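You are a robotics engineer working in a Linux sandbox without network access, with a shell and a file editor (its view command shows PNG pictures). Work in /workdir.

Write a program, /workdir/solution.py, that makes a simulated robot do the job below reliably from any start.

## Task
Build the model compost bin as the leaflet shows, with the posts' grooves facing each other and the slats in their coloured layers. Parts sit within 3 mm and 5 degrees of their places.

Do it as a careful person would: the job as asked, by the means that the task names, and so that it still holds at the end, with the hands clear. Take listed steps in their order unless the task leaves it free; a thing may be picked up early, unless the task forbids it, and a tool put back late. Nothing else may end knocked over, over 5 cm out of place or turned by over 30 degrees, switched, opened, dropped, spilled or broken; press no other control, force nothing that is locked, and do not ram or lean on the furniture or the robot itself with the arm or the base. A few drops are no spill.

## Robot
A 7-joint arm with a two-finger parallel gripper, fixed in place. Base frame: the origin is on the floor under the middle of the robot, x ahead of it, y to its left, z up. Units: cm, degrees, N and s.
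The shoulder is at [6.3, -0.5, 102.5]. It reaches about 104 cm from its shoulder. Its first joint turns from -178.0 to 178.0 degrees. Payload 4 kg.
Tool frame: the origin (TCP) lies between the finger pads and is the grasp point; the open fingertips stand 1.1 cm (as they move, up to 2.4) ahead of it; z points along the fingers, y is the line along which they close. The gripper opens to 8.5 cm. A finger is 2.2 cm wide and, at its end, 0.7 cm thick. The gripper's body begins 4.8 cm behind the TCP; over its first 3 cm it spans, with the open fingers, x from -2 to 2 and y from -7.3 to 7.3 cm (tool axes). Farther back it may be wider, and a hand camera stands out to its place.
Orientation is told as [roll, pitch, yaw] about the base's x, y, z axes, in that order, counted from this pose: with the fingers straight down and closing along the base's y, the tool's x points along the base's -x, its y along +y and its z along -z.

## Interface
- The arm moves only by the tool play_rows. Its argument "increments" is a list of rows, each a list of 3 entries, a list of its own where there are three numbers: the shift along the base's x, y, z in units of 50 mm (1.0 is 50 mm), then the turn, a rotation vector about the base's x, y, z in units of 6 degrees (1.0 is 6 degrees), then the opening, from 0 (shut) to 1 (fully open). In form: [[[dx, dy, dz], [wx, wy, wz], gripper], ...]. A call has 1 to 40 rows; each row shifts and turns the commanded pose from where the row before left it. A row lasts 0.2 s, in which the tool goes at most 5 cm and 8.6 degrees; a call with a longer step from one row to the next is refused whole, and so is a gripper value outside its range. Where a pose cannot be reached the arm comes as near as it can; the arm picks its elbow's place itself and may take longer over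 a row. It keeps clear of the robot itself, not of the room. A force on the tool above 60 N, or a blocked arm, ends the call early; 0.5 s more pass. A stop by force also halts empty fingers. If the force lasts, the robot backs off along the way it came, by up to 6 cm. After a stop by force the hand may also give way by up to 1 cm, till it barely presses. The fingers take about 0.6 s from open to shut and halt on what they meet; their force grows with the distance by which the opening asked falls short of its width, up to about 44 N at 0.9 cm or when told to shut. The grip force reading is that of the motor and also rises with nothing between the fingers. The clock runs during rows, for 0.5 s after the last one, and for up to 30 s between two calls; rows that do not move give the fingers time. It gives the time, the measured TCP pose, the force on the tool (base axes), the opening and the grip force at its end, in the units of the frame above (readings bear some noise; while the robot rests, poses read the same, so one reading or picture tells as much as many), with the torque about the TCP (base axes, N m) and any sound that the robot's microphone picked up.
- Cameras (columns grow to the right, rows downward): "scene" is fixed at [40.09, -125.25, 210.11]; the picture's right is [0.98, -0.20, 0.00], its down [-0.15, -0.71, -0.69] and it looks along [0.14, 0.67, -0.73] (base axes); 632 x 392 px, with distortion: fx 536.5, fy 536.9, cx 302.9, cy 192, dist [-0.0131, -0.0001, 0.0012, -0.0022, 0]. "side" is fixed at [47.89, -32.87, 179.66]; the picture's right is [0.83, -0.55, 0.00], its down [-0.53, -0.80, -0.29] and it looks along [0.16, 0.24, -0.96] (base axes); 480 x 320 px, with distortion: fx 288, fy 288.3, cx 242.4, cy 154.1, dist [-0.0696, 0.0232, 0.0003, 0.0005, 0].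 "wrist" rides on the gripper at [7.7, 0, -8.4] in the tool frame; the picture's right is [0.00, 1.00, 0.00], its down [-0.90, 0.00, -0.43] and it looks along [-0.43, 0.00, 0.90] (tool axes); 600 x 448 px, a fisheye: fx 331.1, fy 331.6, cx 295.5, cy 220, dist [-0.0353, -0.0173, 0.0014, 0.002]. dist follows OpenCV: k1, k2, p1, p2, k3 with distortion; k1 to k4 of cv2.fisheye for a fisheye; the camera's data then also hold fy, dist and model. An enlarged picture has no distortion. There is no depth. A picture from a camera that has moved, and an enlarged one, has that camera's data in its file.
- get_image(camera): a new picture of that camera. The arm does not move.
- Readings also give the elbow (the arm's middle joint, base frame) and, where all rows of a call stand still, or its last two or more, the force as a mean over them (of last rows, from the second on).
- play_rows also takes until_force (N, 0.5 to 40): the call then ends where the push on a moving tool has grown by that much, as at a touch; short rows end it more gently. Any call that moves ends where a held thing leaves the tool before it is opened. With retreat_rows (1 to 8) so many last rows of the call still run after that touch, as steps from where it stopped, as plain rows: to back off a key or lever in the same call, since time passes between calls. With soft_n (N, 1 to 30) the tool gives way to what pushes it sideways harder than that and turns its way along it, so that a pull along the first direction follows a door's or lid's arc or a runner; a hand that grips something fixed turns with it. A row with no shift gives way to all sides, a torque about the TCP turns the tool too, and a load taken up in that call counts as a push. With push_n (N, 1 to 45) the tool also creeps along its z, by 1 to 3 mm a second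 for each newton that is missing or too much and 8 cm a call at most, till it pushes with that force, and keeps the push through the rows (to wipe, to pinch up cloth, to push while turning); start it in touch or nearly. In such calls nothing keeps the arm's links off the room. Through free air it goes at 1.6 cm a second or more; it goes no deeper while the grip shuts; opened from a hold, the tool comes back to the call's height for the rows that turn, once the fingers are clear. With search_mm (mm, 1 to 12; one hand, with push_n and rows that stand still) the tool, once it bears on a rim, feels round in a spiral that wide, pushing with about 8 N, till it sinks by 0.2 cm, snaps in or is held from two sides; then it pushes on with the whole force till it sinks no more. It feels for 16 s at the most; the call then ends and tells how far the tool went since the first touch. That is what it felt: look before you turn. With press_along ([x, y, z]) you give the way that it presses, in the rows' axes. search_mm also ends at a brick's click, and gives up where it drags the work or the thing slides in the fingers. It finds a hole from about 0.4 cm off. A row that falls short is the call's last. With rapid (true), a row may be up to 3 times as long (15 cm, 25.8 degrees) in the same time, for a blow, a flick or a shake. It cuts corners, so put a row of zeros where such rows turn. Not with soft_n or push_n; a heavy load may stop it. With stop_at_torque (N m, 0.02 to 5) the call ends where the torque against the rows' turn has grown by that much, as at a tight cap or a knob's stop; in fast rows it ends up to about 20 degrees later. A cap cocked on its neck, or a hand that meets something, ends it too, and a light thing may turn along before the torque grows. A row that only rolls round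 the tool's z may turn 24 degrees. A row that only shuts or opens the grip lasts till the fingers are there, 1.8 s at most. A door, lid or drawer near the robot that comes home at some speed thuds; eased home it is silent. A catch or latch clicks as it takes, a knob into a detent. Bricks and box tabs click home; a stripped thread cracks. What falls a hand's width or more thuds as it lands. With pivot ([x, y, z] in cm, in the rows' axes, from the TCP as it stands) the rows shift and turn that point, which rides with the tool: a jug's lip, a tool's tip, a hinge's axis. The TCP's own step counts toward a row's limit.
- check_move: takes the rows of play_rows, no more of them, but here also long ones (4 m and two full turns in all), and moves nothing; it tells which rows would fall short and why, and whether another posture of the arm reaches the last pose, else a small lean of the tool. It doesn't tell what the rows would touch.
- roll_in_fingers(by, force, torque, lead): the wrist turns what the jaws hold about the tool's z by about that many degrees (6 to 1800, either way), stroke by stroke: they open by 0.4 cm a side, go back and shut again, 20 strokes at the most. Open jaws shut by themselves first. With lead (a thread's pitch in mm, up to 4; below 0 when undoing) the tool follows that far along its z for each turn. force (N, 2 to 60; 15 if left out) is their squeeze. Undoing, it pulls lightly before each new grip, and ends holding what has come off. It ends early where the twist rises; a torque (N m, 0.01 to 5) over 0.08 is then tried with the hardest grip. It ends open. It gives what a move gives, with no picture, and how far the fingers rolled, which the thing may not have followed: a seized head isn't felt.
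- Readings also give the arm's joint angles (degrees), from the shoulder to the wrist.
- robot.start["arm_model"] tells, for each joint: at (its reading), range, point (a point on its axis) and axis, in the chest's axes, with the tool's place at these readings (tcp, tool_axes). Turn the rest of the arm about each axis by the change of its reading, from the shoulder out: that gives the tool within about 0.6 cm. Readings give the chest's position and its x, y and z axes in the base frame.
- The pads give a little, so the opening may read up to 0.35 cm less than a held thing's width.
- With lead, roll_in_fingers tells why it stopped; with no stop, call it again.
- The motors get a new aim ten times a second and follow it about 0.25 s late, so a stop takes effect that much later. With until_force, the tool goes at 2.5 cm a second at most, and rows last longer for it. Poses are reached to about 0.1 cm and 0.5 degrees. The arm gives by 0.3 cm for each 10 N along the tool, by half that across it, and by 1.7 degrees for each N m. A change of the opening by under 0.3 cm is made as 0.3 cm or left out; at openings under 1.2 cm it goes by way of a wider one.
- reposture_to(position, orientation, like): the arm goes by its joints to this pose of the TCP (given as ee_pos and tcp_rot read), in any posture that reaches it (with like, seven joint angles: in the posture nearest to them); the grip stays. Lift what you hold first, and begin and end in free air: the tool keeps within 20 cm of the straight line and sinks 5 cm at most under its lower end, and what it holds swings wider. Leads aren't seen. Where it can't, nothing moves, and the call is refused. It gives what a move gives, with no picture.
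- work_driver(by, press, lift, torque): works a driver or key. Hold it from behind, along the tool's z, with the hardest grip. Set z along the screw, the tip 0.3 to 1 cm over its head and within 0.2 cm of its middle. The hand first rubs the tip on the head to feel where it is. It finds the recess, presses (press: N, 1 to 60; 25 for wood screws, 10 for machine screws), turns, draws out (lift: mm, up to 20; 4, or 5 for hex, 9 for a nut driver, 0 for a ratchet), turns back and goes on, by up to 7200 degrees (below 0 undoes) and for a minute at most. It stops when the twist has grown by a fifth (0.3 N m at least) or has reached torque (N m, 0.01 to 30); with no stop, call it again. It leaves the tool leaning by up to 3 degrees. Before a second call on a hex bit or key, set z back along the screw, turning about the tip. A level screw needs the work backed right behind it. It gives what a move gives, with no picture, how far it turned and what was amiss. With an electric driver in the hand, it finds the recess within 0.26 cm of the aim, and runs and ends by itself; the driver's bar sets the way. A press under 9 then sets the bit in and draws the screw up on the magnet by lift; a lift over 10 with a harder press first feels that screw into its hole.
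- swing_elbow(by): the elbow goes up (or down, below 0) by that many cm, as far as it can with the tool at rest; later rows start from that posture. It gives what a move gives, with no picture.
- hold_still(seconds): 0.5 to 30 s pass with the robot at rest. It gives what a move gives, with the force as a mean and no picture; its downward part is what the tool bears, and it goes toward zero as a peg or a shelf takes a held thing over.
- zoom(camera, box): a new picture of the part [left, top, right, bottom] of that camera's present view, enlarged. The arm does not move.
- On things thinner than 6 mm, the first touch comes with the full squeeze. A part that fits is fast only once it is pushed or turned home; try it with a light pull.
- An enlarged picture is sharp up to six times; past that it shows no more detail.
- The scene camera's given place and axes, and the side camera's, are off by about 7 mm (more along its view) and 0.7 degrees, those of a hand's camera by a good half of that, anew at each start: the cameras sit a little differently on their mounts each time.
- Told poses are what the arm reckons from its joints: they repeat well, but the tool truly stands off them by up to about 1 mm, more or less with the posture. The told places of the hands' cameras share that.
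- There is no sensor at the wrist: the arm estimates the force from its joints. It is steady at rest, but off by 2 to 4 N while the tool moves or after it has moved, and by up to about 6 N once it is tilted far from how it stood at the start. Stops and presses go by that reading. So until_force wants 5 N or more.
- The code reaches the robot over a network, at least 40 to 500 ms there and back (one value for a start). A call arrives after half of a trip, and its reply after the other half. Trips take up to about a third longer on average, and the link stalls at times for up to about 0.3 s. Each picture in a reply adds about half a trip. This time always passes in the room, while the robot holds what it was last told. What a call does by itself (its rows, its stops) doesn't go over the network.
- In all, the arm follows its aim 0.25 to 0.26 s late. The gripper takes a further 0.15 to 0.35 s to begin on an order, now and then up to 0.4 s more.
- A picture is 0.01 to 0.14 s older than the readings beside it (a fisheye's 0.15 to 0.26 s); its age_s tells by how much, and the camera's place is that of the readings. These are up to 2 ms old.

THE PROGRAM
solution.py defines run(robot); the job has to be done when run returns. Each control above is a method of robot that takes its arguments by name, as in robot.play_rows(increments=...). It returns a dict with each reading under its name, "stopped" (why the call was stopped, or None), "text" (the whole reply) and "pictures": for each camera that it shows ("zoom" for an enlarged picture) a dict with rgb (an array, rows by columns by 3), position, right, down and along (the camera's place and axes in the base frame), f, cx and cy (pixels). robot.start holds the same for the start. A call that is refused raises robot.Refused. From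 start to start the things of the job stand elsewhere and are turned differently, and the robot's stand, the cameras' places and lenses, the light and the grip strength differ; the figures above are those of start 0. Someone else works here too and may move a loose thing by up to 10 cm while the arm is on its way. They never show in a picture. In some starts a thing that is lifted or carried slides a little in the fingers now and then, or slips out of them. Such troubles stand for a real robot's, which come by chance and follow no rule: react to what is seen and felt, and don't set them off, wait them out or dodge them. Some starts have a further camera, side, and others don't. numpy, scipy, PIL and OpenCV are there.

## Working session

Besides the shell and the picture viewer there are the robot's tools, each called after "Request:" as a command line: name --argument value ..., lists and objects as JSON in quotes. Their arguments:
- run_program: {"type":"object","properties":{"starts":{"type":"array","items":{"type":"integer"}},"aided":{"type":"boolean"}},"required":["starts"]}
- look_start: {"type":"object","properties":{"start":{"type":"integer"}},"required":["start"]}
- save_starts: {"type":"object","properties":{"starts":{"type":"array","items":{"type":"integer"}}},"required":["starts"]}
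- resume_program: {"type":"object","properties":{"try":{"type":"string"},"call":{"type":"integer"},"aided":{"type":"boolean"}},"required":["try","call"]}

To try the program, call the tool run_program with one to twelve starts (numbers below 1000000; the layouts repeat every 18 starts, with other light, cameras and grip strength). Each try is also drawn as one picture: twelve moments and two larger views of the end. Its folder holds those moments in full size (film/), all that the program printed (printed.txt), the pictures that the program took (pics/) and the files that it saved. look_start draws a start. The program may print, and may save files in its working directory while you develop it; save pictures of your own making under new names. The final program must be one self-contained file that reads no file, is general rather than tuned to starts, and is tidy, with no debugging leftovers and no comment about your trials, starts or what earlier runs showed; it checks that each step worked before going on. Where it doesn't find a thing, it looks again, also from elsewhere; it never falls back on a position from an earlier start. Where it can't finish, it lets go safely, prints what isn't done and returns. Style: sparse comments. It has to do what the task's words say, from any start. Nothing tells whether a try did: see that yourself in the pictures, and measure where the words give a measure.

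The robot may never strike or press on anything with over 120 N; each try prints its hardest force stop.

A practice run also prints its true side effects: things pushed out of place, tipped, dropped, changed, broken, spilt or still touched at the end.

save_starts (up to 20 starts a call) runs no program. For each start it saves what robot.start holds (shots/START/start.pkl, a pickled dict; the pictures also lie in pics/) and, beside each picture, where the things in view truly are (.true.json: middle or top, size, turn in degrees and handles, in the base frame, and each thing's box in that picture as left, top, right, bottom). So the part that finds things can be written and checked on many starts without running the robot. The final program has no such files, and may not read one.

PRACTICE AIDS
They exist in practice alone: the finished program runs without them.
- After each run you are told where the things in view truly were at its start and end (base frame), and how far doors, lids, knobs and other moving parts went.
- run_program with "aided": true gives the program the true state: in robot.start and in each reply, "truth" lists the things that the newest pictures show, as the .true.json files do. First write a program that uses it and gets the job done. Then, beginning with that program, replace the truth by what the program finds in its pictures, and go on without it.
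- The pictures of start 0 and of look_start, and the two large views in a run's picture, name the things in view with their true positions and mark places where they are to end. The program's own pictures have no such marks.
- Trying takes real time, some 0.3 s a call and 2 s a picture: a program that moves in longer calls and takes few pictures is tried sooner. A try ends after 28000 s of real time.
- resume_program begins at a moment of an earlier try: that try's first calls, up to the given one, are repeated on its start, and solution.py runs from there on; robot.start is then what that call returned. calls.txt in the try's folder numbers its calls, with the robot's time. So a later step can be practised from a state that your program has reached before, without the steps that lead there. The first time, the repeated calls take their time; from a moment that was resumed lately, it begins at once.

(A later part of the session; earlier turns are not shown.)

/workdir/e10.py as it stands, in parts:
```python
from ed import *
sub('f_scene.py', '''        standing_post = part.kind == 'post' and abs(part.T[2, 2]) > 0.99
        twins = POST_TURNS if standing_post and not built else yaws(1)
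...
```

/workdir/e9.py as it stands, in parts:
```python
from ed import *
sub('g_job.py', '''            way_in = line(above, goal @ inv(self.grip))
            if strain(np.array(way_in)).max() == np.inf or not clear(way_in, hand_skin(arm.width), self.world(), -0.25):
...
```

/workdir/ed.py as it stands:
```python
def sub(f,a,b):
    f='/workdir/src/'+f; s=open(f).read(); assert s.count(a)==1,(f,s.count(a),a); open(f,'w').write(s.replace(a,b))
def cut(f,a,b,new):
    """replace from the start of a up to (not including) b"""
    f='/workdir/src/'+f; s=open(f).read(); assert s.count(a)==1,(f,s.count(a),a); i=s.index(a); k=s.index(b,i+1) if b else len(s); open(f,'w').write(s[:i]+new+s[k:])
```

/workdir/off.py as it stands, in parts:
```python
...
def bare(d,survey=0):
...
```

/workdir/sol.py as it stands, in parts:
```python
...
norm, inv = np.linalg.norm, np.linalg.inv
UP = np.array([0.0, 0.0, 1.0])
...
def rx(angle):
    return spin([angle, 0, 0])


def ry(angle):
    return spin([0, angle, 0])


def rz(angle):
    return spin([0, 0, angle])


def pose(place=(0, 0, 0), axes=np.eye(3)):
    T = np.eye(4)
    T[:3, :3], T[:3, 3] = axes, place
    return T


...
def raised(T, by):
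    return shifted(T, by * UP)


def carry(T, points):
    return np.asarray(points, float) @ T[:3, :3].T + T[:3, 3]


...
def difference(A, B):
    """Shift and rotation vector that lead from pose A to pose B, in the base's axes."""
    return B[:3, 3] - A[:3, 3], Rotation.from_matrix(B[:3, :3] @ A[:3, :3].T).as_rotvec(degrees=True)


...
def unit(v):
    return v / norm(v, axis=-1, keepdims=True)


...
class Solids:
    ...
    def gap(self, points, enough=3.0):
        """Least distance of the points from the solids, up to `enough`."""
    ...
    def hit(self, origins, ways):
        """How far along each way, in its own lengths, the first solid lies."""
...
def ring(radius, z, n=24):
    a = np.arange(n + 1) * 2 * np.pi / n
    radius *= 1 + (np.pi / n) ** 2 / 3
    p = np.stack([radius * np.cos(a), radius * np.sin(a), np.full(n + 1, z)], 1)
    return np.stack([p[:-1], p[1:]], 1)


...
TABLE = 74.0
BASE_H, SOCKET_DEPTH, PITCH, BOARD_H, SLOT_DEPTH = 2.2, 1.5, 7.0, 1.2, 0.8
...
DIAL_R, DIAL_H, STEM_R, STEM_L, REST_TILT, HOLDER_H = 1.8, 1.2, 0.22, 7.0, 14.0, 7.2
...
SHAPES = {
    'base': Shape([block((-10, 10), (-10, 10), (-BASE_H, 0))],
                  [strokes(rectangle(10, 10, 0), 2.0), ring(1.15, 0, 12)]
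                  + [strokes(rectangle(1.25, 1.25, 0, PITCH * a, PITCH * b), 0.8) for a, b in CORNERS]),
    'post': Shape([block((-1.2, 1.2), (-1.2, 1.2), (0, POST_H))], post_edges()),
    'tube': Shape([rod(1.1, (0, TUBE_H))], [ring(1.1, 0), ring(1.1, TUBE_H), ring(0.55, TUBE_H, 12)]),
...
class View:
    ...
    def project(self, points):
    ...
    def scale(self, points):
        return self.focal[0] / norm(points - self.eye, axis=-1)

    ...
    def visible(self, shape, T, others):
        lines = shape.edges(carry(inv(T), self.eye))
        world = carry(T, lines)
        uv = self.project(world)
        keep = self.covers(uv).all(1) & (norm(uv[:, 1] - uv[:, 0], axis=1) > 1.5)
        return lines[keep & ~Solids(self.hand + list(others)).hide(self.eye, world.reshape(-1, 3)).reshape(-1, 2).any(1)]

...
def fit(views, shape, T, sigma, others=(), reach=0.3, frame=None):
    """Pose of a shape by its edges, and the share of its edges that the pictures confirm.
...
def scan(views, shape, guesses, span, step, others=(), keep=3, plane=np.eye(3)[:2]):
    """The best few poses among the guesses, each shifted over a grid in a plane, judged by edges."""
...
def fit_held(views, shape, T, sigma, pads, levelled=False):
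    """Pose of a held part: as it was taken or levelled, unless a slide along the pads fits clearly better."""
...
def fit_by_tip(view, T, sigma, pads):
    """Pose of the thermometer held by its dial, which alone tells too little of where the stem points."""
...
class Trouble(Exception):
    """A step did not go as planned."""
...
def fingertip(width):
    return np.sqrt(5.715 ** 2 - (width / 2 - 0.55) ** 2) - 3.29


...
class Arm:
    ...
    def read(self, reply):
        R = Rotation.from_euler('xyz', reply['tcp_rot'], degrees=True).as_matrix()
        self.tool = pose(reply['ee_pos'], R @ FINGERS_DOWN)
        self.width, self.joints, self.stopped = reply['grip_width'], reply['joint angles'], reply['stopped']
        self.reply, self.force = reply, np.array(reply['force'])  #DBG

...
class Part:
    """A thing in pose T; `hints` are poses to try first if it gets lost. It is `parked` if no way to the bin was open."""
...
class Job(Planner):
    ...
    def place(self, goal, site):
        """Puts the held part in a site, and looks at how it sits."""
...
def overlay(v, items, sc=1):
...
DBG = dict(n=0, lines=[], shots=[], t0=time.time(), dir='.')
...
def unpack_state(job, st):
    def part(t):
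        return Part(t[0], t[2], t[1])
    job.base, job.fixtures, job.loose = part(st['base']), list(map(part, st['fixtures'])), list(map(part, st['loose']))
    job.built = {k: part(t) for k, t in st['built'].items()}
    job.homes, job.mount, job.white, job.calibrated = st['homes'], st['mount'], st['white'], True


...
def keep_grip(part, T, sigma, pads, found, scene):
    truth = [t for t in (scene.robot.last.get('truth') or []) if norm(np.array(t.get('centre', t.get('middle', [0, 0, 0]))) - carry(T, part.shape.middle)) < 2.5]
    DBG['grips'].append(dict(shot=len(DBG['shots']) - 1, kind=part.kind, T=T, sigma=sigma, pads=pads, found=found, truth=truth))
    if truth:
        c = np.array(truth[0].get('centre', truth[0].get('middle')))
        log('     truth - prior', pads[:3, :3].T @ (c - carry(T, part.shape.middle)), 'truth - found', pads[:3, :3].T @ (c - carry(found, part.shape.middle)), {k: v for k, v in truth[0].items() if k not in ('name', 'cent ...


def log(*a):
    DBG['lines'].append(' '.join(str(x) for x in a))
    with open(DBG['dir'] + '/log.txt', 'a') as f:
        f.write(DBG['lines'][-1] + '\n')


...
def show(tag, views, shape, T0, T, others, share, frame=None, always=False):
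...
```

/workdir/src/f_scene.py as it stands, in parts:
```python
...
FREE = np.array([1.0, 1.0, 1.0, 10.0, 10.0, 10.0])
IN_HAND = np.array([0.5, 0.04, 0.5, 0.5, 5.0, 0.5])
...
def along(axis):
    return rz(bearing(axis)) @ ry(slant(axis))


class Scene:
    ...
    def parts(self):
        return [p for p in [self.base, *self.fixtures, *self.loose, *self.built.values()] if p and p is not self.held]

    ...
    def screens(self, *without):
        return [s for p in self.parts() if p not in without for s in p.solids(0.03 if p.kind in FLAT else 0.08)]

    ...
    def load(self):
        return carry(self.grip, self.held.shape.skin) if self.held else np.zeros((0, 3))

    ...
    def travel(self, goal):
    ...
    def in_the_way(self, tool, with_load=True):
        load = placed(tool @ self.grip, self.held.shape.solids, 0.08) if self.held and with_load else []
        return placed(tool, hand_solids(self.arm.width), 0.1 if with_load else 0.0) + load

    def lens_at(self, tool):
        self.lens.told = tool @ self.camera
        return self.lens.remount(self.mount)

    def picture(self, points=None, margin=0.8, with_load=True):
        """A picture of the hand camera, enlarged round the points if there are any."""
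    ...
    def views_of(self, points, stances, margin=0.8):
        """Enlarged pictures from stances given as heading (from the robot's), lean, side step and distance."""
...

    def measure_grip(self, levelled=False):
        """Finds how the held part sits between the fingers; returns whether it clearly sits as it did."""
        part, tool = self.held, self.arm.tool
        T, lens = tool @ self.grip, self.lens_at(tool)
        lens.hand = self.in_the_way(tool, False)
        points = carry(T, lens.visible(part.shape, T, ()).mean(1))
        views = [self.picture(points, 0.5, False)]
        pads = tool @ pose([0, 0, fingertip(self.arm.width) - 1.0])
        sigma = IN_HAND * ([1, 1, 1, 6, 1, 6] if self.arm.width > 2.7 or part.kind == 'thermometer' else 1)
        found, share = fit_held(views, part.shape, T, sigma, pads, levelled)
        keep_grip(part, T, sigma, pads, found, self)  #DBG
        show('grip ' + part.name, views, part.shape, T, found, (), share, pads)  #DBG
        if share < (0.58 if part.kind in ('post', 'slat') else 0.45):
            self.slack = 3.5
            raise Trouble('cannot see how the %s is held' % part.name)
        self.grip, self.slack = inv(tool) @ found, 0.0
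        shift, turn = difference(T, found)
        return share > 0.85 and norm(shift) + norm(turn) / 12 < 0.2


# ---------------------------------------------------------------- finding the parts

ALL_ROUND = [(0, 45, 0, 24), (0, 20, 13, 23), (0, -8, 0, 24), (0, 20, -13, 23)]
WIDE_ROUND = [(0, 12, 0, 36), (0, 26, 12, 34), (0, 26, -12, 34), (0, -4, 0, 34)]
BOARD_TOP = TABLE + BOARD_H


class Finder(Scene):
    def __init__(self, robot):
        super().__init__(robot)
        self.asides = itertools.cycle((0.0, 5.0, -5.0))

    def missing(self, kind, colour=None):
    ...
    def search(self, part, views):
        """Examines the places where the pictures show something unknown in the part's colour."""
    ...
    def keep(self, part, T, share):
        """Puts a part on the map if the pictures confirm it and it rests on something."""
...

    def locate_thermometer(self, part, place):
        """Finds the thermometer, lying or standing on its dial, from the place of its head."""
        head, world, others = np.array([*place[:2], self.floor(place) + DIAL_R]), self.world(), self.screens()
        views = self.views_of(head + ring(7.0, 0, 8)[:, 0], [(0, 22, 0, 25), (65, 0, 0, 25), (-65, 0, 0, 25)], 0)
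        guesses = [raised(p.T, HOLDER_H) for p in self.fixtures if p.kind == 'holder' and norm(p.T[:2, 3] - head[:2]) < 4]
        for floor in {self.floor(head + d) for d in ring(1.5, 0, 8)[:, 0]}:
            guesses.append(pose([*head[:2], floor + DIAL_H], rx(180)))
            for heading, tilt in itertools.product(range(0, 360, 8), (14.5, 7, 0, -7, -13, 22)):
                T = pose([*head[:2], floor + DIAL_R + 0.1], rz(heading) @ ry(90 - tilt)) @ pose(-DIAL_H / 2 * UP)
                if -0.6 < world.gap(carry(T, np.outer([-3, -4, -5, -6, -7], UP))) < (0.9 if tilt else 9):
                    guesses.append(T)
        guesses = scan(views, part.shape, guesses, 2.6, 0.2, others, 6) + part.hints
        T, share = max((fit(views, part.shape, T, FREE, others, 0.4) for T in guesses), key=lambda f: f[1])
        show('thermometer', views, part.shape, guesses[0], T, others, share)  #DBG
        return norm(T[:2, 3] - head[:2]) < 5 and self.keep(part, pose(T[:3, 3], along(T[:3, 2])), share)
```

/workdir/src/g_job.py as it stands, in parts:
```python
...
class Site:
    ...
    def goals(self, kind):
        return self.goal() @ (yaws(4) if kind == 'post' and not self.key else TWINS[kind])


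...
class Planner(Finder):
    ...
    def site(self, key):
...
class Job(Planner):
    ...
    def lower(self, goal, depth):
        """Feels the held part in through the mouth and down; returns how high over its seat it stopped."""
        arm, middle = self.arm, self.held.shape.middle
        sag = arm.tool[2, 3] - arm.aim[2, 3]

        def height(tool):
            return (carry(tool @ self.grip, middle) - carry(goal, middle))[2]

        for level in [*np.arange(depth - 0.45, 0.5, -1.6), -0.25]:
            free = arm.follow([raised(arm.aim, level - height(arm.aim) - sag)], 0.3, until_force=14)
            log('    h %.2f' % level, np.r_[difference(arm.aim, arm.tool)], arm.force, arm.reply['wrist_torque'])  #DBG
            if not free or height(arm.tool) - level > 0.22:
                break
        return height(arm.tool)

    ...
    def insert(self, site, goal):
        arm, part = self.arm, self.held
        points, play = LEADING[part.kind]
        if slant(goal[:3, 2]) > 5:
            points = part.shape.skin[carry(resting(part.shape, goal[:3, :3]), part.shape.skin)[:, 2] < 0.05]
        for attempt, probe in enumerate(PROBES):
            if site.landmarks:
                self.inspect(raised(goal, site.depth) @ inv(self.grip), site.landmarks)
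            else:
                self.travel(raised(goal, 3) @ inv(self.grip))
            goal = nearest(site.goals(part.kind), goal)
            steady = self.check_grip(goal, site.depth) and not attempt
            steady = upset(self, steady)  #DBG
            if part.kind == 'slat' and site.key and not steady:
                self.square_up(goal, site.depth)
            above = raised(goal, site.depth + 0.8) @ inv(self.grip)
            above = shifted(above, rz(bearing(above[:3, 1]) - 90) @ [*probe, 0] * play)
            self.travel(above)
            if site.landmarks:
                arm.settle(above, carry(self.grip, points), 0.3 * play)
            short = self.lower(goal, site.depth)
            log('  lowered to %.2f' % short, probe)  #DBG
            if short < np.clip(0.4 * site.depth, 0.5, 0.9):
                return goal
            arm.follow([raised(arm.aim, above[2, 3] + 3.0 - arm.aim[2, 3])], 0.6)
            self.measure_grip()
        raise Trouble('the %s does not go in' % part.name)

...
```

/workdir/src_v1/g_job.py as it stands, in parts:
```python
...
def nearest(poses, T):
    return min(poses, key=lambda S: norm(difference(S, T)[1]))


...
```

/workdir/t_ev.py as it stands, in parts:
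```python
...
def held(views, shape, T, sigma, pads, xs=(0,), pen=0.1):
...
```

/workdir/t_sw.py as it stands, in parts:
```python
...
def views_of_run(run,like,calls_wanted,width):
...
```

View /workdir/view/t.png

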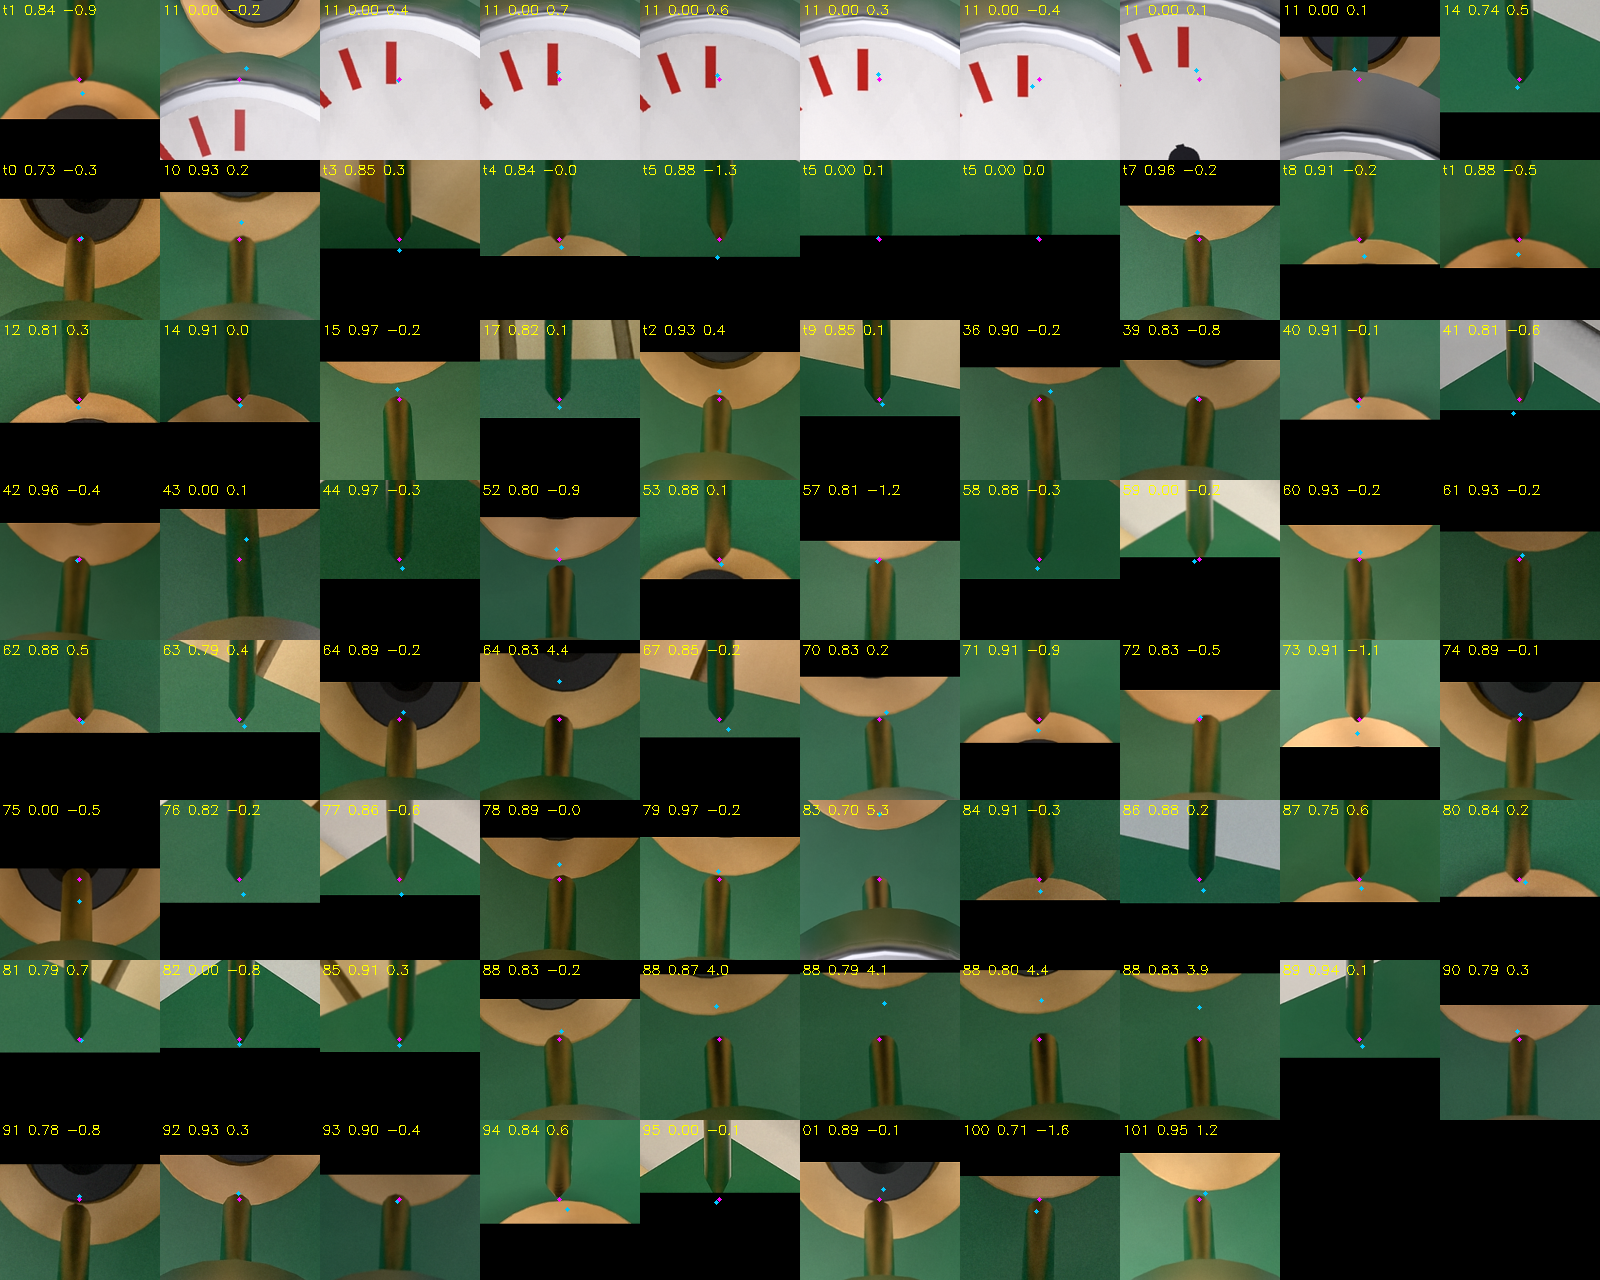

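```bash
cd /workdir && cat > e1.py <<'EOF'
from ed import *
cut('f_scene.py','    def measure_grip(self','# ---------------------------------------------------------------- finding the parts','''    def measure_grip(self, levelled=False):
        """Finds how the held part sits between the fingers; returns whether it clearly sits as it did."""
        part, tool, wide = self.held, self.arm.tool, self.arm.width > 2.7
        T, lens = tool @ self.grip, self.lens_at(tool)
        pads = tool @ pose([0, 0, fingertip(self.arm.width) - 1.0])
        sigma, share = IN_HAND * ([1, 1, 1, 6, 1, 6] if wide or part.kind == 'thermometer' else 1), 0.0
        if wide and part.kind == 'thermometer':
            views = [self.picture(carry(T, part.shape.skin), 2.0, False)]
            found, share = fit_by_tip(views[0], T, sigma, pads)
        if share < 0.6:
            lens.hand = self.in_the_way(tool, False)
            views = [self.picture(carry(T, lens.visible(part.shape, T, ()).mean(1)), 0.5, False)]
            found, share = fit_held(views, part.shape, T, sigma, pads, levelled)
        keep_grip(part, T, sigma, pads, found, self)  #DBG
        show('grip ' + part.name, views, part.shape, T, found, (), share, pads)  #DBG
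        if share < (0.58 if part.kind in ('post', 'slat') else 0.45):
            self.slack = 3.5
            raise Trouble('cannot see how the %s is held' % part.name)
        self.grip, self.slack = inv(tool) @ found, 0.0
        shift, turn = difference(T, found)
        return share > 0.85 and norm(shift) + norm(turn) / 12 < 0.2

    def swung(self):
        """Whether the held thermometer has turned in the fingers, as it does with no force felt if its tip meets anything."""
        T, shape = self.arm.tool @ self.grip, self.held.shape
        views = [self.picture(carry(T, shape.skin), 0.5, False)]
        found, share = fit(views, shape, T, FREE / 5, self.screens(), 0.15)
        show('swung', views, shape, T, found, self.screens(), share)  #DBG
        return share < 0.5 or norm(difference(T, found)[1]) > 8


''')
sub('g_job.py','''            if not free or height(arm.tool) - level > 0.22:
''','''            if not free or height(arm.tool) - level > 0.22 or self.held.kind == 'thermometer' and 2 < level < 6 and self.swung():
''')
sub('g_job.py','''            goal = nearest(site.goals(part.kind), goal)
            steady =''','''            goal = nearest(site.goals(part.kind), goal)
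            if part.kind == 'thermometer' and site.key:  # the tip shows best against the plain lid
                self.travel(min((raised(goal, site.depth + 2.5) @ inv(self.grip) @ pose([0, y, 0]) for y in (4, -4)), key=strain))
            steady =''')
EOF
python e1.py && python build.py --lib
cat > t_loc.py <<'EOF'
from off import *
import os,re,sys
from t_sw import views_of_run
def aimed(d,views):
    A=np.zeros((3,3)); b=np.zeros(3)
    for v in views:
        o=carry(v.tool,d['camera'][:3,3]); w=unit(v.tool[:3,:3]@[-0.19,0,0.98]); P=np.eye(3)-np.outer(w,w); A+=P; b+=P@o
    return np.linalg.solve(A+1e-9*np.eye(3),b)
def job_at(d,call):
    j=bare(d); ks=[k for k in d['states'] if k<=call]
    if ks: unpack_state(j,d['states'][max(ks)])
    j.loose=[p for p in j.loose if p.kind!='thermometer']
    return j
def cases(pattern='0[12][0-9]_*'):
    for r in sorted(glob.glob('runs/01[5-9]_*')+glob.glob('runs/02[0-8]_*')+glob.glob('runs/03[0-9]_*')):
        if not os.path.exists(r+'/dbg.pkl'): continue
        try: d=load(r.split('/')[1])
        except Exception: continue
        if not d.get('surveys') or not d['states']: continue
        call=0; L=open(r+'/log.txt').read().splitlines()
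        for i,l in enumerate(L):
            m=re.search(r'call (\d+)',l)
            if m: call=int(m[1])
            m=re.search(r'\] thermometer share ([\d.]+) shot (\d+) \[(.*?)\]',l)
            if m:
                k=int(m[2]); kp=re.search(r'keep thermometer ([\d.]+) gap (\S+) \[(.*?)\] \[(.*?)\] \[(.*?)\]',L[i+1]) if i+1<len(L) else None
                axis=np.array(kp[5].split(),float) if kp else None
                yield r[5:],d,call,[k-3,k-2,k-1],float(m[1]),np.array(m[3].split(),float),axis
if __name__=='__main__':
    out=[]
    for name,d,call,shots,share,p,axis in cases():
        views=[d['view'](k) for k in shots]; j=job_at(d,call)
        out.append(dict(name=name,call=call,shots=shots,share=share,p=p,axis=axis,place=aimed(d,views)))
    pickle.dump(out,open('loc_cases.pkl','wb')); print(len(out),sum(c['share']>0.5 for c in out))
    for c in out:
        if c['call']>0 or c['share']<0.75: print(c['name'],c['call'],c['shots'],c['share'],c['p'],c['axis'],c['place'])
EOF
python t_loc.py
```

```text
2314 lines
183 141
015_start1 0 [19, 20, 21] 0.74 [ 63.92 -29.05  77.  ] None [ 63.73 -29.24  77.26]
015_start10 0 [19, 20, 21] 0.71 [ 63.8  -28.31  75.84] None [ 63.62 -28.09  76.29]
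015_start10 563 [124, 125, 126] 0.67 [ 63.81 -28.32  75.73] None [ 63.4  -28.57  76.29]
015_start11 556 [118, 119, 120] 0.73 [ 63.05 -38.36  77.21] None [ 62.18 -39.82  77.17]
015_start14 558 [109, 110, 111] 0.86 [ 59.93 -47.26  77.19] None [ 58.92 -46.77  77.26]
015_start2 72 [39, 40, 41] 0.37 [ 58.22 -17.76  76.69] None [ 59.4  -16.79  76.65]
015_start2 72 [42, 43, 44] 0.72 [ 61.86 -20.59  76.75] None [ 61.98 -20.56  78.21]
015_start3 146 [45, 46, 47] 0.8 [ 60.54 -29.65  77.08] None [ 60.62 -29.37  77.78]
015_start3 218 [64, 65, 66] 0.78 [ 60.53 -29.66  77.07] None [ 60.59 -29.42  77.83]
015_start3 264 [78, 79, 80] 0.78 [ 60.52 -29.65  77.07] None [ 60.62 -29.37  78.  ]
015_start3 310 [92, 93, 94] 0.8 [ 60.54 -29.64  76.97] None [ 60.55 -29.42  77.79]
015_start4 0 [19, 20, 21] 0.66 [ 57.92 -31.91  76.99] None [ 57.99 -31.8   77.71]
015_start4 543 [119, 120, 121] 0.69 [ 53.91 -48.43  77.14] None [ 53.63 -48.54  77.36]
015_start5 0 [19, 20, 21] 0.64 [ 58.19 -15.29  77.01] None [ 57.6  -14.32  77.85]
015_start5 226 [61, 62, 63] 0.74 [ 58.18 -15.25  76.98] None [ 57.58 -14.84  77.53]
015_start5 290 [80, 81, 82] 0.68 [ 58.16 -15.33  76.56] None [ 57.58 -14.84  77.77]
015_start5 290 [82, 83, 84] 0.42 [ 47.77 -12.74  75.72] None [ 51.57 -12.82  76.12]
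015_start5 290 [84, 85, 86] 0.34 [34.55 -9.48 76.35] None [ 40.08 -10.94  78.51]
015_start5 290 [87, 88, 89] 0.29 [ 61.35 -13.07  75.87] None [ 62.45 -11.99  76.13]
015_start5 290 [89, 90, 91] 0.28 [ 34.42 -14.17  74.18] None [ 45.31 -16.17  88.36]
015_start5 390 [111, 112, 113] 0.67 [ 58.21 -15.25  76.99] None [ 57.65 -14.7   77.54]
015_start7 237 [61, 62, 63] 0.82 [ 56.   -21.13  75.33] None [ 56.69 -22.23  76.41]
015_start7 303 [80, 81, 82] 0.81 [ 56.01 -21.15  75.34] None [ 56.84 -22.22  76.24]
015_start8 0 [18, 19, 20] 0.73 [ 60.17 -18.48  77.07] None [ 60.38 -18.03  77.68]
015_start8 75 [34, 35, 36] 0.76 [ 60.17 -18.48  77.05] None [ 60.16 -18.1   77.6 ]
015_start8 412 [106, 107, 108] 0.34 [45.02 -9.68 76.23] None [ 44.47 -15.77  50.12]
015_start8 412 [109, 110, 111] 0.77 [ 60.18 -18.48  77.15] None [ 60.21 -18.19  77.88]
016_start3 566 [116, 117, 118] 0.18 [ 58.53 -27.22  77.13] [ 0.18 -0.95  0.24] [ 60.57 -29.55  77.12]
016_start3 566 [135, 136, 137] 0.53 [ 83.96 -16.9   75.96] [ 0.33  0.94 -0.  ] [ 63.01 -31.22 106.45]
016_start3 636 [136, 137, 138] 0.54 [ 83.81 -16.87  77.09] [0.33 0.94 0.02] [ 69.73 -23.57 131.  ]
016_start3 636 [155, 156, 157] 0.2 [ 93.61 -17.39  75.28] [-0.01 -0.03 -1.  ] [ 62.82 -32.94 124.04]
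016_start3 636 [156, 157, 158] 0.08 [88.74 -8.5  75.43] [ 0.04  0.03 -1.  ] [ 71.72 -20.31 155.39]
016_start3 636 [157, 158, 159] 0.91 [ 84.3  -16.47  75.26] [0.32 0.94 0.05] [  2.65   1.54 517.59]
016_start3 636 [158, 159, 160] 0.43 [ 84.09 -17.05  75.42] [ 0.35  0.94 -0.07] [  2.11   1.03 504.74]
016_start3 636 [159, 160, 161] 0.53 [ 83.84 -16.86  76.99] [0.33 0.94 0.02] [  6.79  -0.23 479.14]
016_start3 636 [178, 179, 180] 0.43 [ 83.95 -16.9   76.26] [ 0.37  0.92 -0.12] [ 61.79 -31.69 111.81]
016_start3 636 [179, 180, 181] 0.05 [85.51 -7.46 75.12] [ 0.01  0.01 -1.  ] [ 70.11 -19.89 138.16]
016_start3 636 [180, 181, 182] 0.51 [ 83.67 -16.85  77.43] [0.33 0.94 0.04] [  4.68   0.63 492.31]
016_start3 636 [181, 182, 183] 0.71 [ 84.05 -16.97  75.57] [ 0.34  0.94 -0.06] [  6.39   0.36 485.44]
016_start3 770 [182, 183, 184] 0.54 [ 83.83 -16.87  77.06] [0.33 0.94 0.02] [  5.37   0.96 490.93]
016_start3 770 [201, 202, 203] 0.37 [ 86.87 -10.84  75.7 ] [-0.03  0.01 -1.  ] [ 63.04 -28.82 114.24]
016_start3 770 [202, 203, 204] 0.55 [ 83.75 -16.79  77.04] [0.34 0.94 0.01] [ 69.98 -21.41 133.48]
016_start3 770 [203, 204, 205] 0.91 [ 83.92 -16.78  76.73] [ 0.34  0.94 -0.01] [ 13.57  -2.55 453.47]
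016_start3 770 [204, 205, 206] 0.42 [ 83.4  -16.98  77.98] [0.31 0.95 0.11] [ 25.3   -5.04 383.73]
016_start3 770 [205, 206, 207] 0.56 [ 83.8  -16.87  77.05] [0.33 0.94 0.01] [ 18.18  -2.77 422.09]
016_start3 770 [224, 225, 226] 0.18 [ 95.   -17.93  75.34] [-0.01 -0.03 -1.  ] [ 62.43 -32.97 126.05]
016_start3 770 [225, 226, 227] 0.44 [ 83.89 -16.83  76.71] [ 0.35  0.93 -0.06] [ 70.85 -22.77 153.29]
016_start3 770 [226, 227, 228] 0.91 [ 84.32 -16.46  75.19] [0.32 0.94 0.06] [  4.48  -2.63 500.05]
016_start3 770 [227, 228, 229] 0.1 [88.78 -4.74 75.24] [-0.    0.01 -1.  ] [ -1.25  -1.59 516.18]
016_start3 770 [228, 229, 230] 0.54 [ 83.83 -16.86  76.97] [0.33 0.94 0.01] [ -1.01  -1.21 518.59]
016_start3 919 [249, 250, 251] 0.3 [ 38.29 -57.77  75.44] [1.   0.   0.06] [ 40.56 -55.94  75.7 ]
016_start3 919 [252, 253, 254] 0.22 [ 57.66 -23.33  76.16] [-0.98  0.2   0.08] [ 58.81 -22.31  75.77]
016_start3 919 [255, 256, 257] 0.27 [ 48.93 -19.85  76.02] [ 0.01 -1.   -0.09] [ 48.21 -22.03  75.65]
016_start3 919 [258, 259, 260] 0.32 [ 40.6  -53.63  76.43] [-1.    0.01 -0.07] [ 40.24 -51.57  75.89]
016_start3 919 [275, 276, 277] 0.29 [ 41.11 -54.03  75.22] [-0.98  0.    0.21] [ 40.67 -55.94  75.67]
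016_start3 919 [278, 279, 280] 0.27 [ 47.58 -24.22  75.65] [0.04 0.98 0.18] [ 48.8  -21.91  75.7 ]
016_start3 919 [281, 282, 283] 0.24 [ 59.03 -22.85  75.97] [-0.91  0.38  0.14] [ 58.9  -22.37  75.87]
016_start3 919 [284, 285, 286] 0.3 [ 38.27 -50.96  75.55] [1.   0.01 0.07] [ 40.26 -52.2   75.71]
016_start3 1079 [301, 302, 303] 0.29 [ 48.62 -19.85  75.9 ] [ 0.01 -1.   -0.08] [ 48.57 -21.95  75.22]
016_start3 1079 [304, 305, 306] 0.22 [ 58.99 -22.88  75.84] [-0.92  0.38  0.09] [ 58.65 -22.34  75.72]
016_start3 1079 [307, 308, 309] 0.29 [ 38.29 -57.81  75.47] [1.   0.01 0.06] [ 40.65 -56.03  75.65]
016_start3 1079 [310, 311, 312] 0.3 [ 75.61 -26.47  75.2 ] [ 0.06  1.   -0.01] [ 74.47 -25.41  76.85]
016_start3 1079 [327, 328, 329] 0.25 [ 57.72 -23.26  76.24] [-0.97  0.22  0.06] [ 58.72 -22.32  75.82]
016_start3 1079 [330, 331, 332] 0.3 [ 38.3  -57.86  75.46] [1.   0.   0.06] [ 40.62 -55.86  76.12]
016_start3 1079 [333, 334, 335] 0.31 [ 47.61 -24.21  76.02] [0.05 0.99 0.16] [ 48.39 -21.89  76.17]
016_start3 1079 [336, 337, 338] 0.34 [ 40.59 -53.73  76.51] [-1.   -0.   -0.07] [ 40.2  -52.12  75.9 ]
017_start10 0 [19, 20, 21] 0.3 [ 63.87 -32.02  77.63] [-0.87  0.42  0.26] [ 61.94 -32.75  77.18]
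017_start10 78 [28, 29, 30] 0.75 [ 50.42 -44.22  77.22] [-0.23 -0.94  0.23] [ 48.85 -43.67  76.99]
017_start13 0 [19, 20, 21] 0.66 [ 57.2  -17.82  76.05] [ 0.01  1.   -0.03] [ 57.11 -17.62  75.85]
017_start3 823 [195, 196, 197] 0.65 [ 60.4  -43.22  77.1 ] [0.46 0.86 0.22] [ 60.68 -42.9   77.36]
017_start4 0 [19, 20, 21] 0.74 [ 57.93 -31.88  77.06] [ 0.82 -0.52  0.23] [ 58.08 -31.82  76.98]
017_start4 941 [208, 209, 210] 0.77 [ 53.81 -48.5   76.93] [-0.84 -0.5   0.23] [ 53.94 -48.4   77.19]
017_start7 683 [140, 141, 142] 0.13 [ 55.56 -29.86  77.39] [-0.08 -0.96  0.28] [ 53.31 -33.05  77.34]
017_start7 683 [147, 148, 149] 0.9 [ 53.94 -26.4   76.43] [-0.  0. -1.] [ 54.59 -26.99  77.01]
017_start7 717 [153, 154, 155] 0.79 [ 49.5  -50.24  77.1 ] [-0.49 -0.84  0.23] [ 49.28 -50.49  76.87]
017_start8 0 [19, 20, 21] 0.73 [ 60.16 -18.46  77.15] [-0.35  0.91  0.24] [ 61.06 -20.62  77.01]
018_start8 251 [61, 62, 63] 0.66 [ 54.77 -39.57  77.21] [-0.83 -0.51  0.22] [ 54.68 -39.48  77.38]
019_start12 538 [115, 116, 117] 0.72 [ 58.11 -42.88  77.04] [-0.84 -0.5   0.23] [ 58.12 -42.69  76.88]
019_start14 553 [111, 112, 113] 0.67 [ 59.54 -43.9   77.18] [-0.81 -0.54  0.23] [ 59.4  -43.6   76.93]
019_start15 736 [162, 163, 164] 0.64 [ 56.81 -50.24  77.2 ] [-0.48 -0.84  0.23] [ 56.54 -50.16  76.96]
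019_start6 0 [19, 20, 21] 0.69 [ 58.84 -20.16  76.96] [-0.97 -0.01  0.23] [ 58.34 -20.51  76.72]
019_start9 0 [19, 20, 21] 0.36 [ 59.27 -27.52  77.13] [ 0.55 -0.83  0.1 ] [ 59.65 -27.42  77.22]
019_start9 562 [118, 119, 120] 0.86 [ 55.05 -45.24  77.08] [0.42 0.88 0.23] [ 55.57 -45.43  77.09]
020_start36 0 [19, 20, 21] 0.66 [ 68.52 -30.97  77.12] [ 0.39 -0.89  0.22] [ 68.58 -31.39  77.32]
020_start40 551 [119, 120, 121] 0.73 [ 53.93 -48.26  77.06] [-0.84 -0.49  0.22] [ 53.92 -48.26  77.15]
020_start43 658 [140, 141, 142] 0.51 [ 50.15 -52.26  76.87] [0.94 0.11 0.33] [ 49.28 -49.68  77.38]
020_start44 0 [19, 20, 21] 0.68 [ 60.18 -18.6   77.07] [-0.35  0.91  0.24] [ 60.95 -20.79  76.8 ]
020_start44 551 [117, 118, 119] 0.79 [ 54.5  -38.89  77.  ] [-0.88 -0.41  0.23] [ 54.83 -39.49  76.87]
020_start49 0 [19, 20, 21] 0.71 [ 57.3  -17.91  75.93] [-0.01  1.   -0.02] [ 56.98 -17.8   75.87]
020_start52 0 [19, 20, 21] 0.74 [ 59.92 -42.53  77.12] [-0.16 -0.96  0.22] [ 59.85 -43.01  76.94]
020_start53 0 [19, 20, 21] 0.67 [ 67.18 -25.18  77.12] [-0.68 -0.69  0.24] [ 66.61 -25.52  77.01]
021_start58 0 [19, 20, 21] 0.67 [ 57.9  -31.87  77.06] [ 0.82 -0.52  0.23] [ 58.22 -31.96  76.94]
021_start58 618 [125, 126, 127] 0.84 [ 53.97 -48.37  77.01] [-0.85 -0.48  0.22] [ 54.05 -48.26  77.08]
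021_start61 0 [19, 20, 21] 0.72 [ 55.96 -21.09  75.34] [-0.    0.01 -1.  ] [ 55.46 -22.21  75.5 ]
021_start61 566 [126, 127, 128] 0.66 [ 49.33 -50.26  77.1 ] [-0.5  -0.83  0.24] [ 49.18 -50.47  76.9 ]
021_start62 0 [19, 20, 21] 0.56 [ 60.21 -18.79  77.02] [-0.36  0.93  0.07] [ 61.02 -20.96  76.94]
021_start62 561 [116, 117, 118] 0.72 [ 59.94 -18.6   77.09] [-0.36  0.9   0.23] [ 60.23 -18.75  77.07]
021_start62 574 [121, 122, 123] 0.71 [ 55.24 -39.93  76.96] [-0.73 -0.64  0.23] [ 54.78 -39.52  76.97]
021_start63 0 [19, 20, 21] 0.34 [ 61.19 -25.99  76.48] [-0.56  0.83  0.08] [ 59.6  -27.34  77.05]
021_start63 588 [127, 128, 129] 0.69 [ 54.51 -44.92  77.06] [0.32 0.92 0.23] [ 55.5  -45.42  77.45]
021_start64 0 [19, 20, 21] 0.33 [ 63.27 -32.29  77.45] [-0.91  0.41  0.09] [ 61.6  -32.75  77.14]
021_start64 77 [28, 29, 30] 0.71 [ 48.55 -43.7   77.06] [-0.4  -0.89  0.23] [ 48.55 -43.61  77.21]
021_start66 0 [39, 40, 41] 0.43 [ 68.91 -35.42  77.71] [ 0.16 -0.98  0.07] [ 66.74 -36.58  76.9 ]
021_start66 0 [42, 43, 44] 0.59 [ 71.15 -36.32  76.94] [0.97 0.03 0.24] [ 70.72 -36.25  76.86]
021_start67 0 [19, 20, 21] 0.65 [ 57.31 -17.93  75.76] [ 0.01  1.   -0.03] [ 57.04 -17.71  75.79]
021_start67 581 [122, 123, 124] 0.69 [ 56.58 -42.01  76.99] [0.56 0.8  0.23] [ 55.97 -41.47  77.  ]
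021_start70 0 [19, 20, 21] 0.64 [ 59.86 -42.51  76.92] [-0.17 -0.96  0.22] [ 59.74 -42.8   77.3 ]
022_start73 0 [19, 20, 21] 0.69 [ 63.73 -28.99  76.79] [-0.67 -0.7   0.22] [ 63.22 -29.66  76.9 ]
022_start74 0 [19, 20, 21] 0.73 [ 61.93 -20.53  76.82] [ 0.53 -0.75  0.4 ] [ 62.71 -21.64  76.6 ]
022_start76 611 [131, 132, 133] 0.74 [ 53.68 -48.42  77.06] [-0.83 -0.5   0.23] [ 53.9  -48.37  76.77]
022_start78 0 [19, 20, 21] 0.69 [ 58.85 -20.22  76.91] [-0.97 -0.02  0.23] [ 58.69 -20.58  76.75]
022_start79 567 [120, 121, 122] 0.67 [ 48.97 -49.84  77.22] [0.85 0.48 0.23] [ 49.24 -49.62  76.9 ]
022_start83 583 [126, 127, 128] 0.58 [ 62.72 -39.38  77.27] [-0.5  -0.86  0.13] [ 62.44 -39.51  77.44]
022_start84 0 [19, 20, 21] 0.63 [ 71.16 -36.32  77.11] [0.97 0.05 0.24] [ 71.43 -36.15  76.99]
022_start84 808 [183, 184, 185] 0.82 [ 57.87 -42.68  77.05] [-0.85 -0.48  0.22] [ 57.99 -42.73  76.63]
022_start86 0 [17, 18, 19] 0.66 [ 70.84 -40.23  76.82] [0.97 0.02 0.24] [ 62.46 -46.53  91.12]
022_start86 545 [110, 111, 112] 0.77 [ 59.64 -44.35  77.11] [-0.71 -0.67  0.23] [ 59.13 -43.75  76.89]
022_start87 560 [116, 117, 118] 0.6 [ 56.26 -50.35  77.11] [-0.49 -0.87 -0.04] [ 56.57 -50.11  77.03]
022_start87 589 [122, 123, 124] 0.7 [ 55.61 -46.3   77.12] [-0.84 -0.49  0.23] [ 55.7  -46.13  77.16]
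028_start80 0 [19, 20, 21] 0.6 [ 60.14 -18.58  77.14] [-0.35  0.91  0.24] [ 60.45 -19.65  76.75]
028_start80 609 [133, 134, 135] 0.71 [ 54.44 -39.23  76.98] [-0.87 -0.43  0.23] [ 54.76 -39.57  76.92]
028_start81 568 [118, 119, 120] 0.72 [ 54.23 -45.1   77.09] [0.31 0.92 0.23] [ 55.34 -45.54  77.28]
028_start82 0 [19, 20, 21] 0.38 [ 64.14 -30.49  77.24] [-0.91  0.41  0.11] [ 61.57 -32.81  76.89]
028_start82 78 [28, 29, 30] 0.8 [ 48.2  -43.4   77.11] [-0.49 -0.84  0.23] [ 48.75 -43.67  77.1 ]
028_start85 577 [124, 125, 126] 0.77 [ 55.8  -41.54  77.12] [0.46 0.85 0.23] [ 55.98 -41.6   76.92]
028_start89 0 [19, 20, 21] 0.66 [ 67.22 -25.03  77.1 ] [-0.68 -0.7   0.23] [ 66.92 -25.26  76.61]
028_start90 0 [19, 20, 21] 0.71 [ 68.46 -30.93  77.04] [ 0.42 -0.88  0.22] [ 68.66 -31.14  76.87]
028_start91 630 [128, 129, 130] 0.26 [ 67.13 -26.51  76.72] [0.11 0.94 0.31] [ 64.82 -28.5   77.08]
028_start91 630 [135, 136, 137] 0.78 [ 63.77 -33.59  76.57] [ 0.    0.01 -1.  ] [ 64.4  -33.05  77.09]
028_start91 664 [141, 142, 143] 0.73 [ 62.44 -45.88  77.2 ] [-0.49 -0.87 -0.03] [ 60.7  -44.71  77.01]
028_start91 694 [146, 147, 148] 0.76 [ 60.52 -44.58  77.13] [-0.53 -0.82  0.22] [ 60.63 -44.77  77.09]
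028_start93 0 [19, 20, 21] 0.72 [ 60.5  -29.67  76.96] [-0.98 -0.18 -0.03] [ 60.59 -29.51  77.19]
028_start94 565 [118, 119, 120] 0.73 [ 54.12 -48.32  77.15] [-0.83 -0.51  0.22] [ 54.18 -48.18  77.11]
030_start100 595 [126, 127, 128] 0.8 [ 64.18 -27.28  75.88] [-0.42 -0.91  0.04] [ 64.25 -27.25  75.8 ]
030_start101 0 [19, 20, 21] 0.47 [ 79.53 -25.23  75.08] [-0.27 -0.96 -0.  ] [ 77.62 -25.3   76.29]
030_start101 555 [121, 122, 123] 0.84 [ 62.46 -39.49  77.1 ] [-0.49 -0.84  0.22] [ 62.33 -39.66  76.88]
```

```bash
cd /workdir && cat > e2.py <<'EOF'
from ed import *
cut('f_scene.py','    def locate_thermometer(self',None,'''    def lying_poses(self, head, world):
        """The poses in which the thermometer can rest with its dial near a place."""
        origins = np.array([*head[:2], 200.0]) + ring(1.5, 0, 8)[:, 0]
        for floor in {round(z, 1) for z in 200 - world.hit(origins, -UP)}:
            yield pose([*head[:2], floor + DIAL_H], rx(180))
            for heading, tilt in itertools.product(range(0, 360, 8), (14.5, 7, 0, -7, -13, 22, 30, 37)):
                T = pose([*head[:2], floor + DIAL_R + 0.1], rz(heading) @ ry(90 - tilt)) @ pose(-DIAL_H / 2 * UP)
                if -0.6 < world.gap(carry(T, STEM)) < (0.9 if tilt else 9):
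                    yield T

    def locate_thermometer(self, part, place):
        """Finds the thermometer, lying or standing on its dial, from the place of its head."""
        head, world, others = np.array([*place[:2], self.floor(place) + DIAL_R]), self.world(), self.screens()
        views = self.views_of(head + ring(7.0, 0, 8)[:, 0], [(0, 22, 0, 25), (65, 0, 0, 25), (-65, 0, 0, 25)], 0)
        solid = self.world(*(p for p in self.parts() if p.kind in ('holder', 'tube')))

        def merit(found):
            """Counts the confirmed edges, so that a pose gains nothing by hiding its stem."""
            T, share = found
            return (share - 0.35) * sum(len(v.visible(part.shape, T, others)) for v in views) + 30 * solid.gap(carry(T, STEM), 0)

        fits = [fit(views, part.shape, T, FREE, others, 0.4) for T in part.hints]
        guesses = [raised(p.T, HOLDER_H) for p in self.fixtures if p.kind == 'holder' and norm(p.T[:2, 3] - head[:2]) < 4]
        for span, step in ((2.6, 0.2), (0.8, 0.1)):
            guesses = scan(views, part.shape, guesses + list(self.lying_poses(head, world)), span, step, others, 6)
            fits += [fit(views, part.shape, T, FREE, others, 2 * step) for T in guesses]
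            T, share = max(fits, key=merit)
            head, guesses = carry(T, DIAL_H / 2 * UP), []
        DBG['fits'] = [(merit(f), *f) for f in fits]  #DBG
        show('thermometer', views, part.shape, T, T, others, share)  #DBG
        return norm(head[:2] - place[:2]) < 5 and self.keep(part, pose(T[:3, 3], along(T[:3, 2])), share)
''')
sub('f_scene.py','''BOARD_TOP = TABLE + BOARD_H
''','''BOARD_TOP = TABLE + BOARD_H
STEM = np.outer([-3, -4, -5, -6, -7], UP)
''')
EOF
python e2.py && python build.py --lib
cat > t_loc2.py <<'EOF'
from t_loc import *
import multiprocessing as mp
cv2.setNumThreads(1)
sol.show=lambda *a,**k:None; sol.log=lambda *a:None; sol.true_place=lambda *a:''
C=[c for c in pickle.load(open('loc_cases.pkl','rb')) if abs(c['place'][2]-77)<3 and not (c['name']=='016_start3' and c['call']>1000)]
C+=[dict(name='029_start100',like='030_start100',call=9999,calls=k,share=0,p=np.zeros(3),axis=None) for k in ((674,677,682),(697,700,704))]
C+=[dict(name='029_start101',like='030_start101',call=9999,calls=(655,659,662),share=0,p=np.zeros(3),axis=None)]
def setup(c):
    d=load(c.get('like',c['name'])); j=job_at(d,c['call'])
    if 'calls' in c:
        views=views_of_run(c['name'],c['like'],c['calls'],8.5); c['place']=aimed(d,views)
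    else: views=[d['view'](k) for k in c['shots']]
    j.views_of=lambda *a:views
    return j,views
def tile(v,T,j,txt,n=200):
    m=carry(T,[0,0,-2.5]); uv=v.project(m); k=n/11/v.scale(m)
    im=overlay(v,[(SHAPES['thermometer'],T,j.screens(),(255,0,0))])[::-1,::-1]
    M=np.array([[k,0,n/2-k*uv[0]],[0,k,n/2-k*uv[1]]])
    im=np.ascontiguousarray(cv2.warpAffine(cv2.GaussianBlur(im,(0,0),0.4/k),M,(n,n),flags=cv2.INTER_LINEAR)[::-1,::-1]); cv2.putText(im,txt,(2,12),0,0.4,(255,0,0),1); return im
def one(i):
    c=C[i]; j,views=setup(c); part=Part('thermometer',np.eye(4)); t=time.time()
    ok=j.locate_thermometer(part,c['place']); m,T,s=max(DBG['fits'],key=lambda f:f[0])
    return i,bool(ok),T,s,m,time.time()-t,tile(views[0],T,j,'%d %.2f z%.2f %s'%(i,s,T[2,2],'ok' if ok else 'NO'))
if __name__=='__main__':
    idx=[int(a) for a in sys.argv[1:]] or range(len(C))
    with mp.Pool(2) as p: R=p.map(one,idx,1)
    tiles=[]
    for i,ok,T,s,m,t,im in R:
        c=C[i]; odd=(ok!=(c['share']>0.5)) or ok and (norm(T[:3,3]-c['p'])>0.4 or c['axis'] is not None and norm(c['axis']-T[:3,2])>0.08 or not(abs(T[2,2]-0.23)<0.03 or abs(T[2,2])>0.99))
        if odd or len(sys.argv)>1:
            print(i,c['name'],c['call'],'was %.2f'%c['share'],c['axis'],'now',ok,'%.2f m%.0f'%(s,m),T[:3,3]-c['p'],T[:3,2]); tiles.append(im)
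    print('time',np.mean([r[5] for r in R]),np.max([r[5] for r in R]),len(R))
    n=8; tiles+=[tiles[0]*0]*(-len(tiles)%n)
    cv2.imwrite('view/t.png',np.vstack([np.hstack(tiles[k:k+n]) for k in range(0,len(tiles),n)]))
EOF
export OMP_NUM_THREADS=1 OPENBLAS_NUM_THREADS=1; time python t_loc2.py
```

```text
2331 lines
Still running in the background as job /tmp/bash_jobs.1000/ca63741063cd (pid 20159).
```

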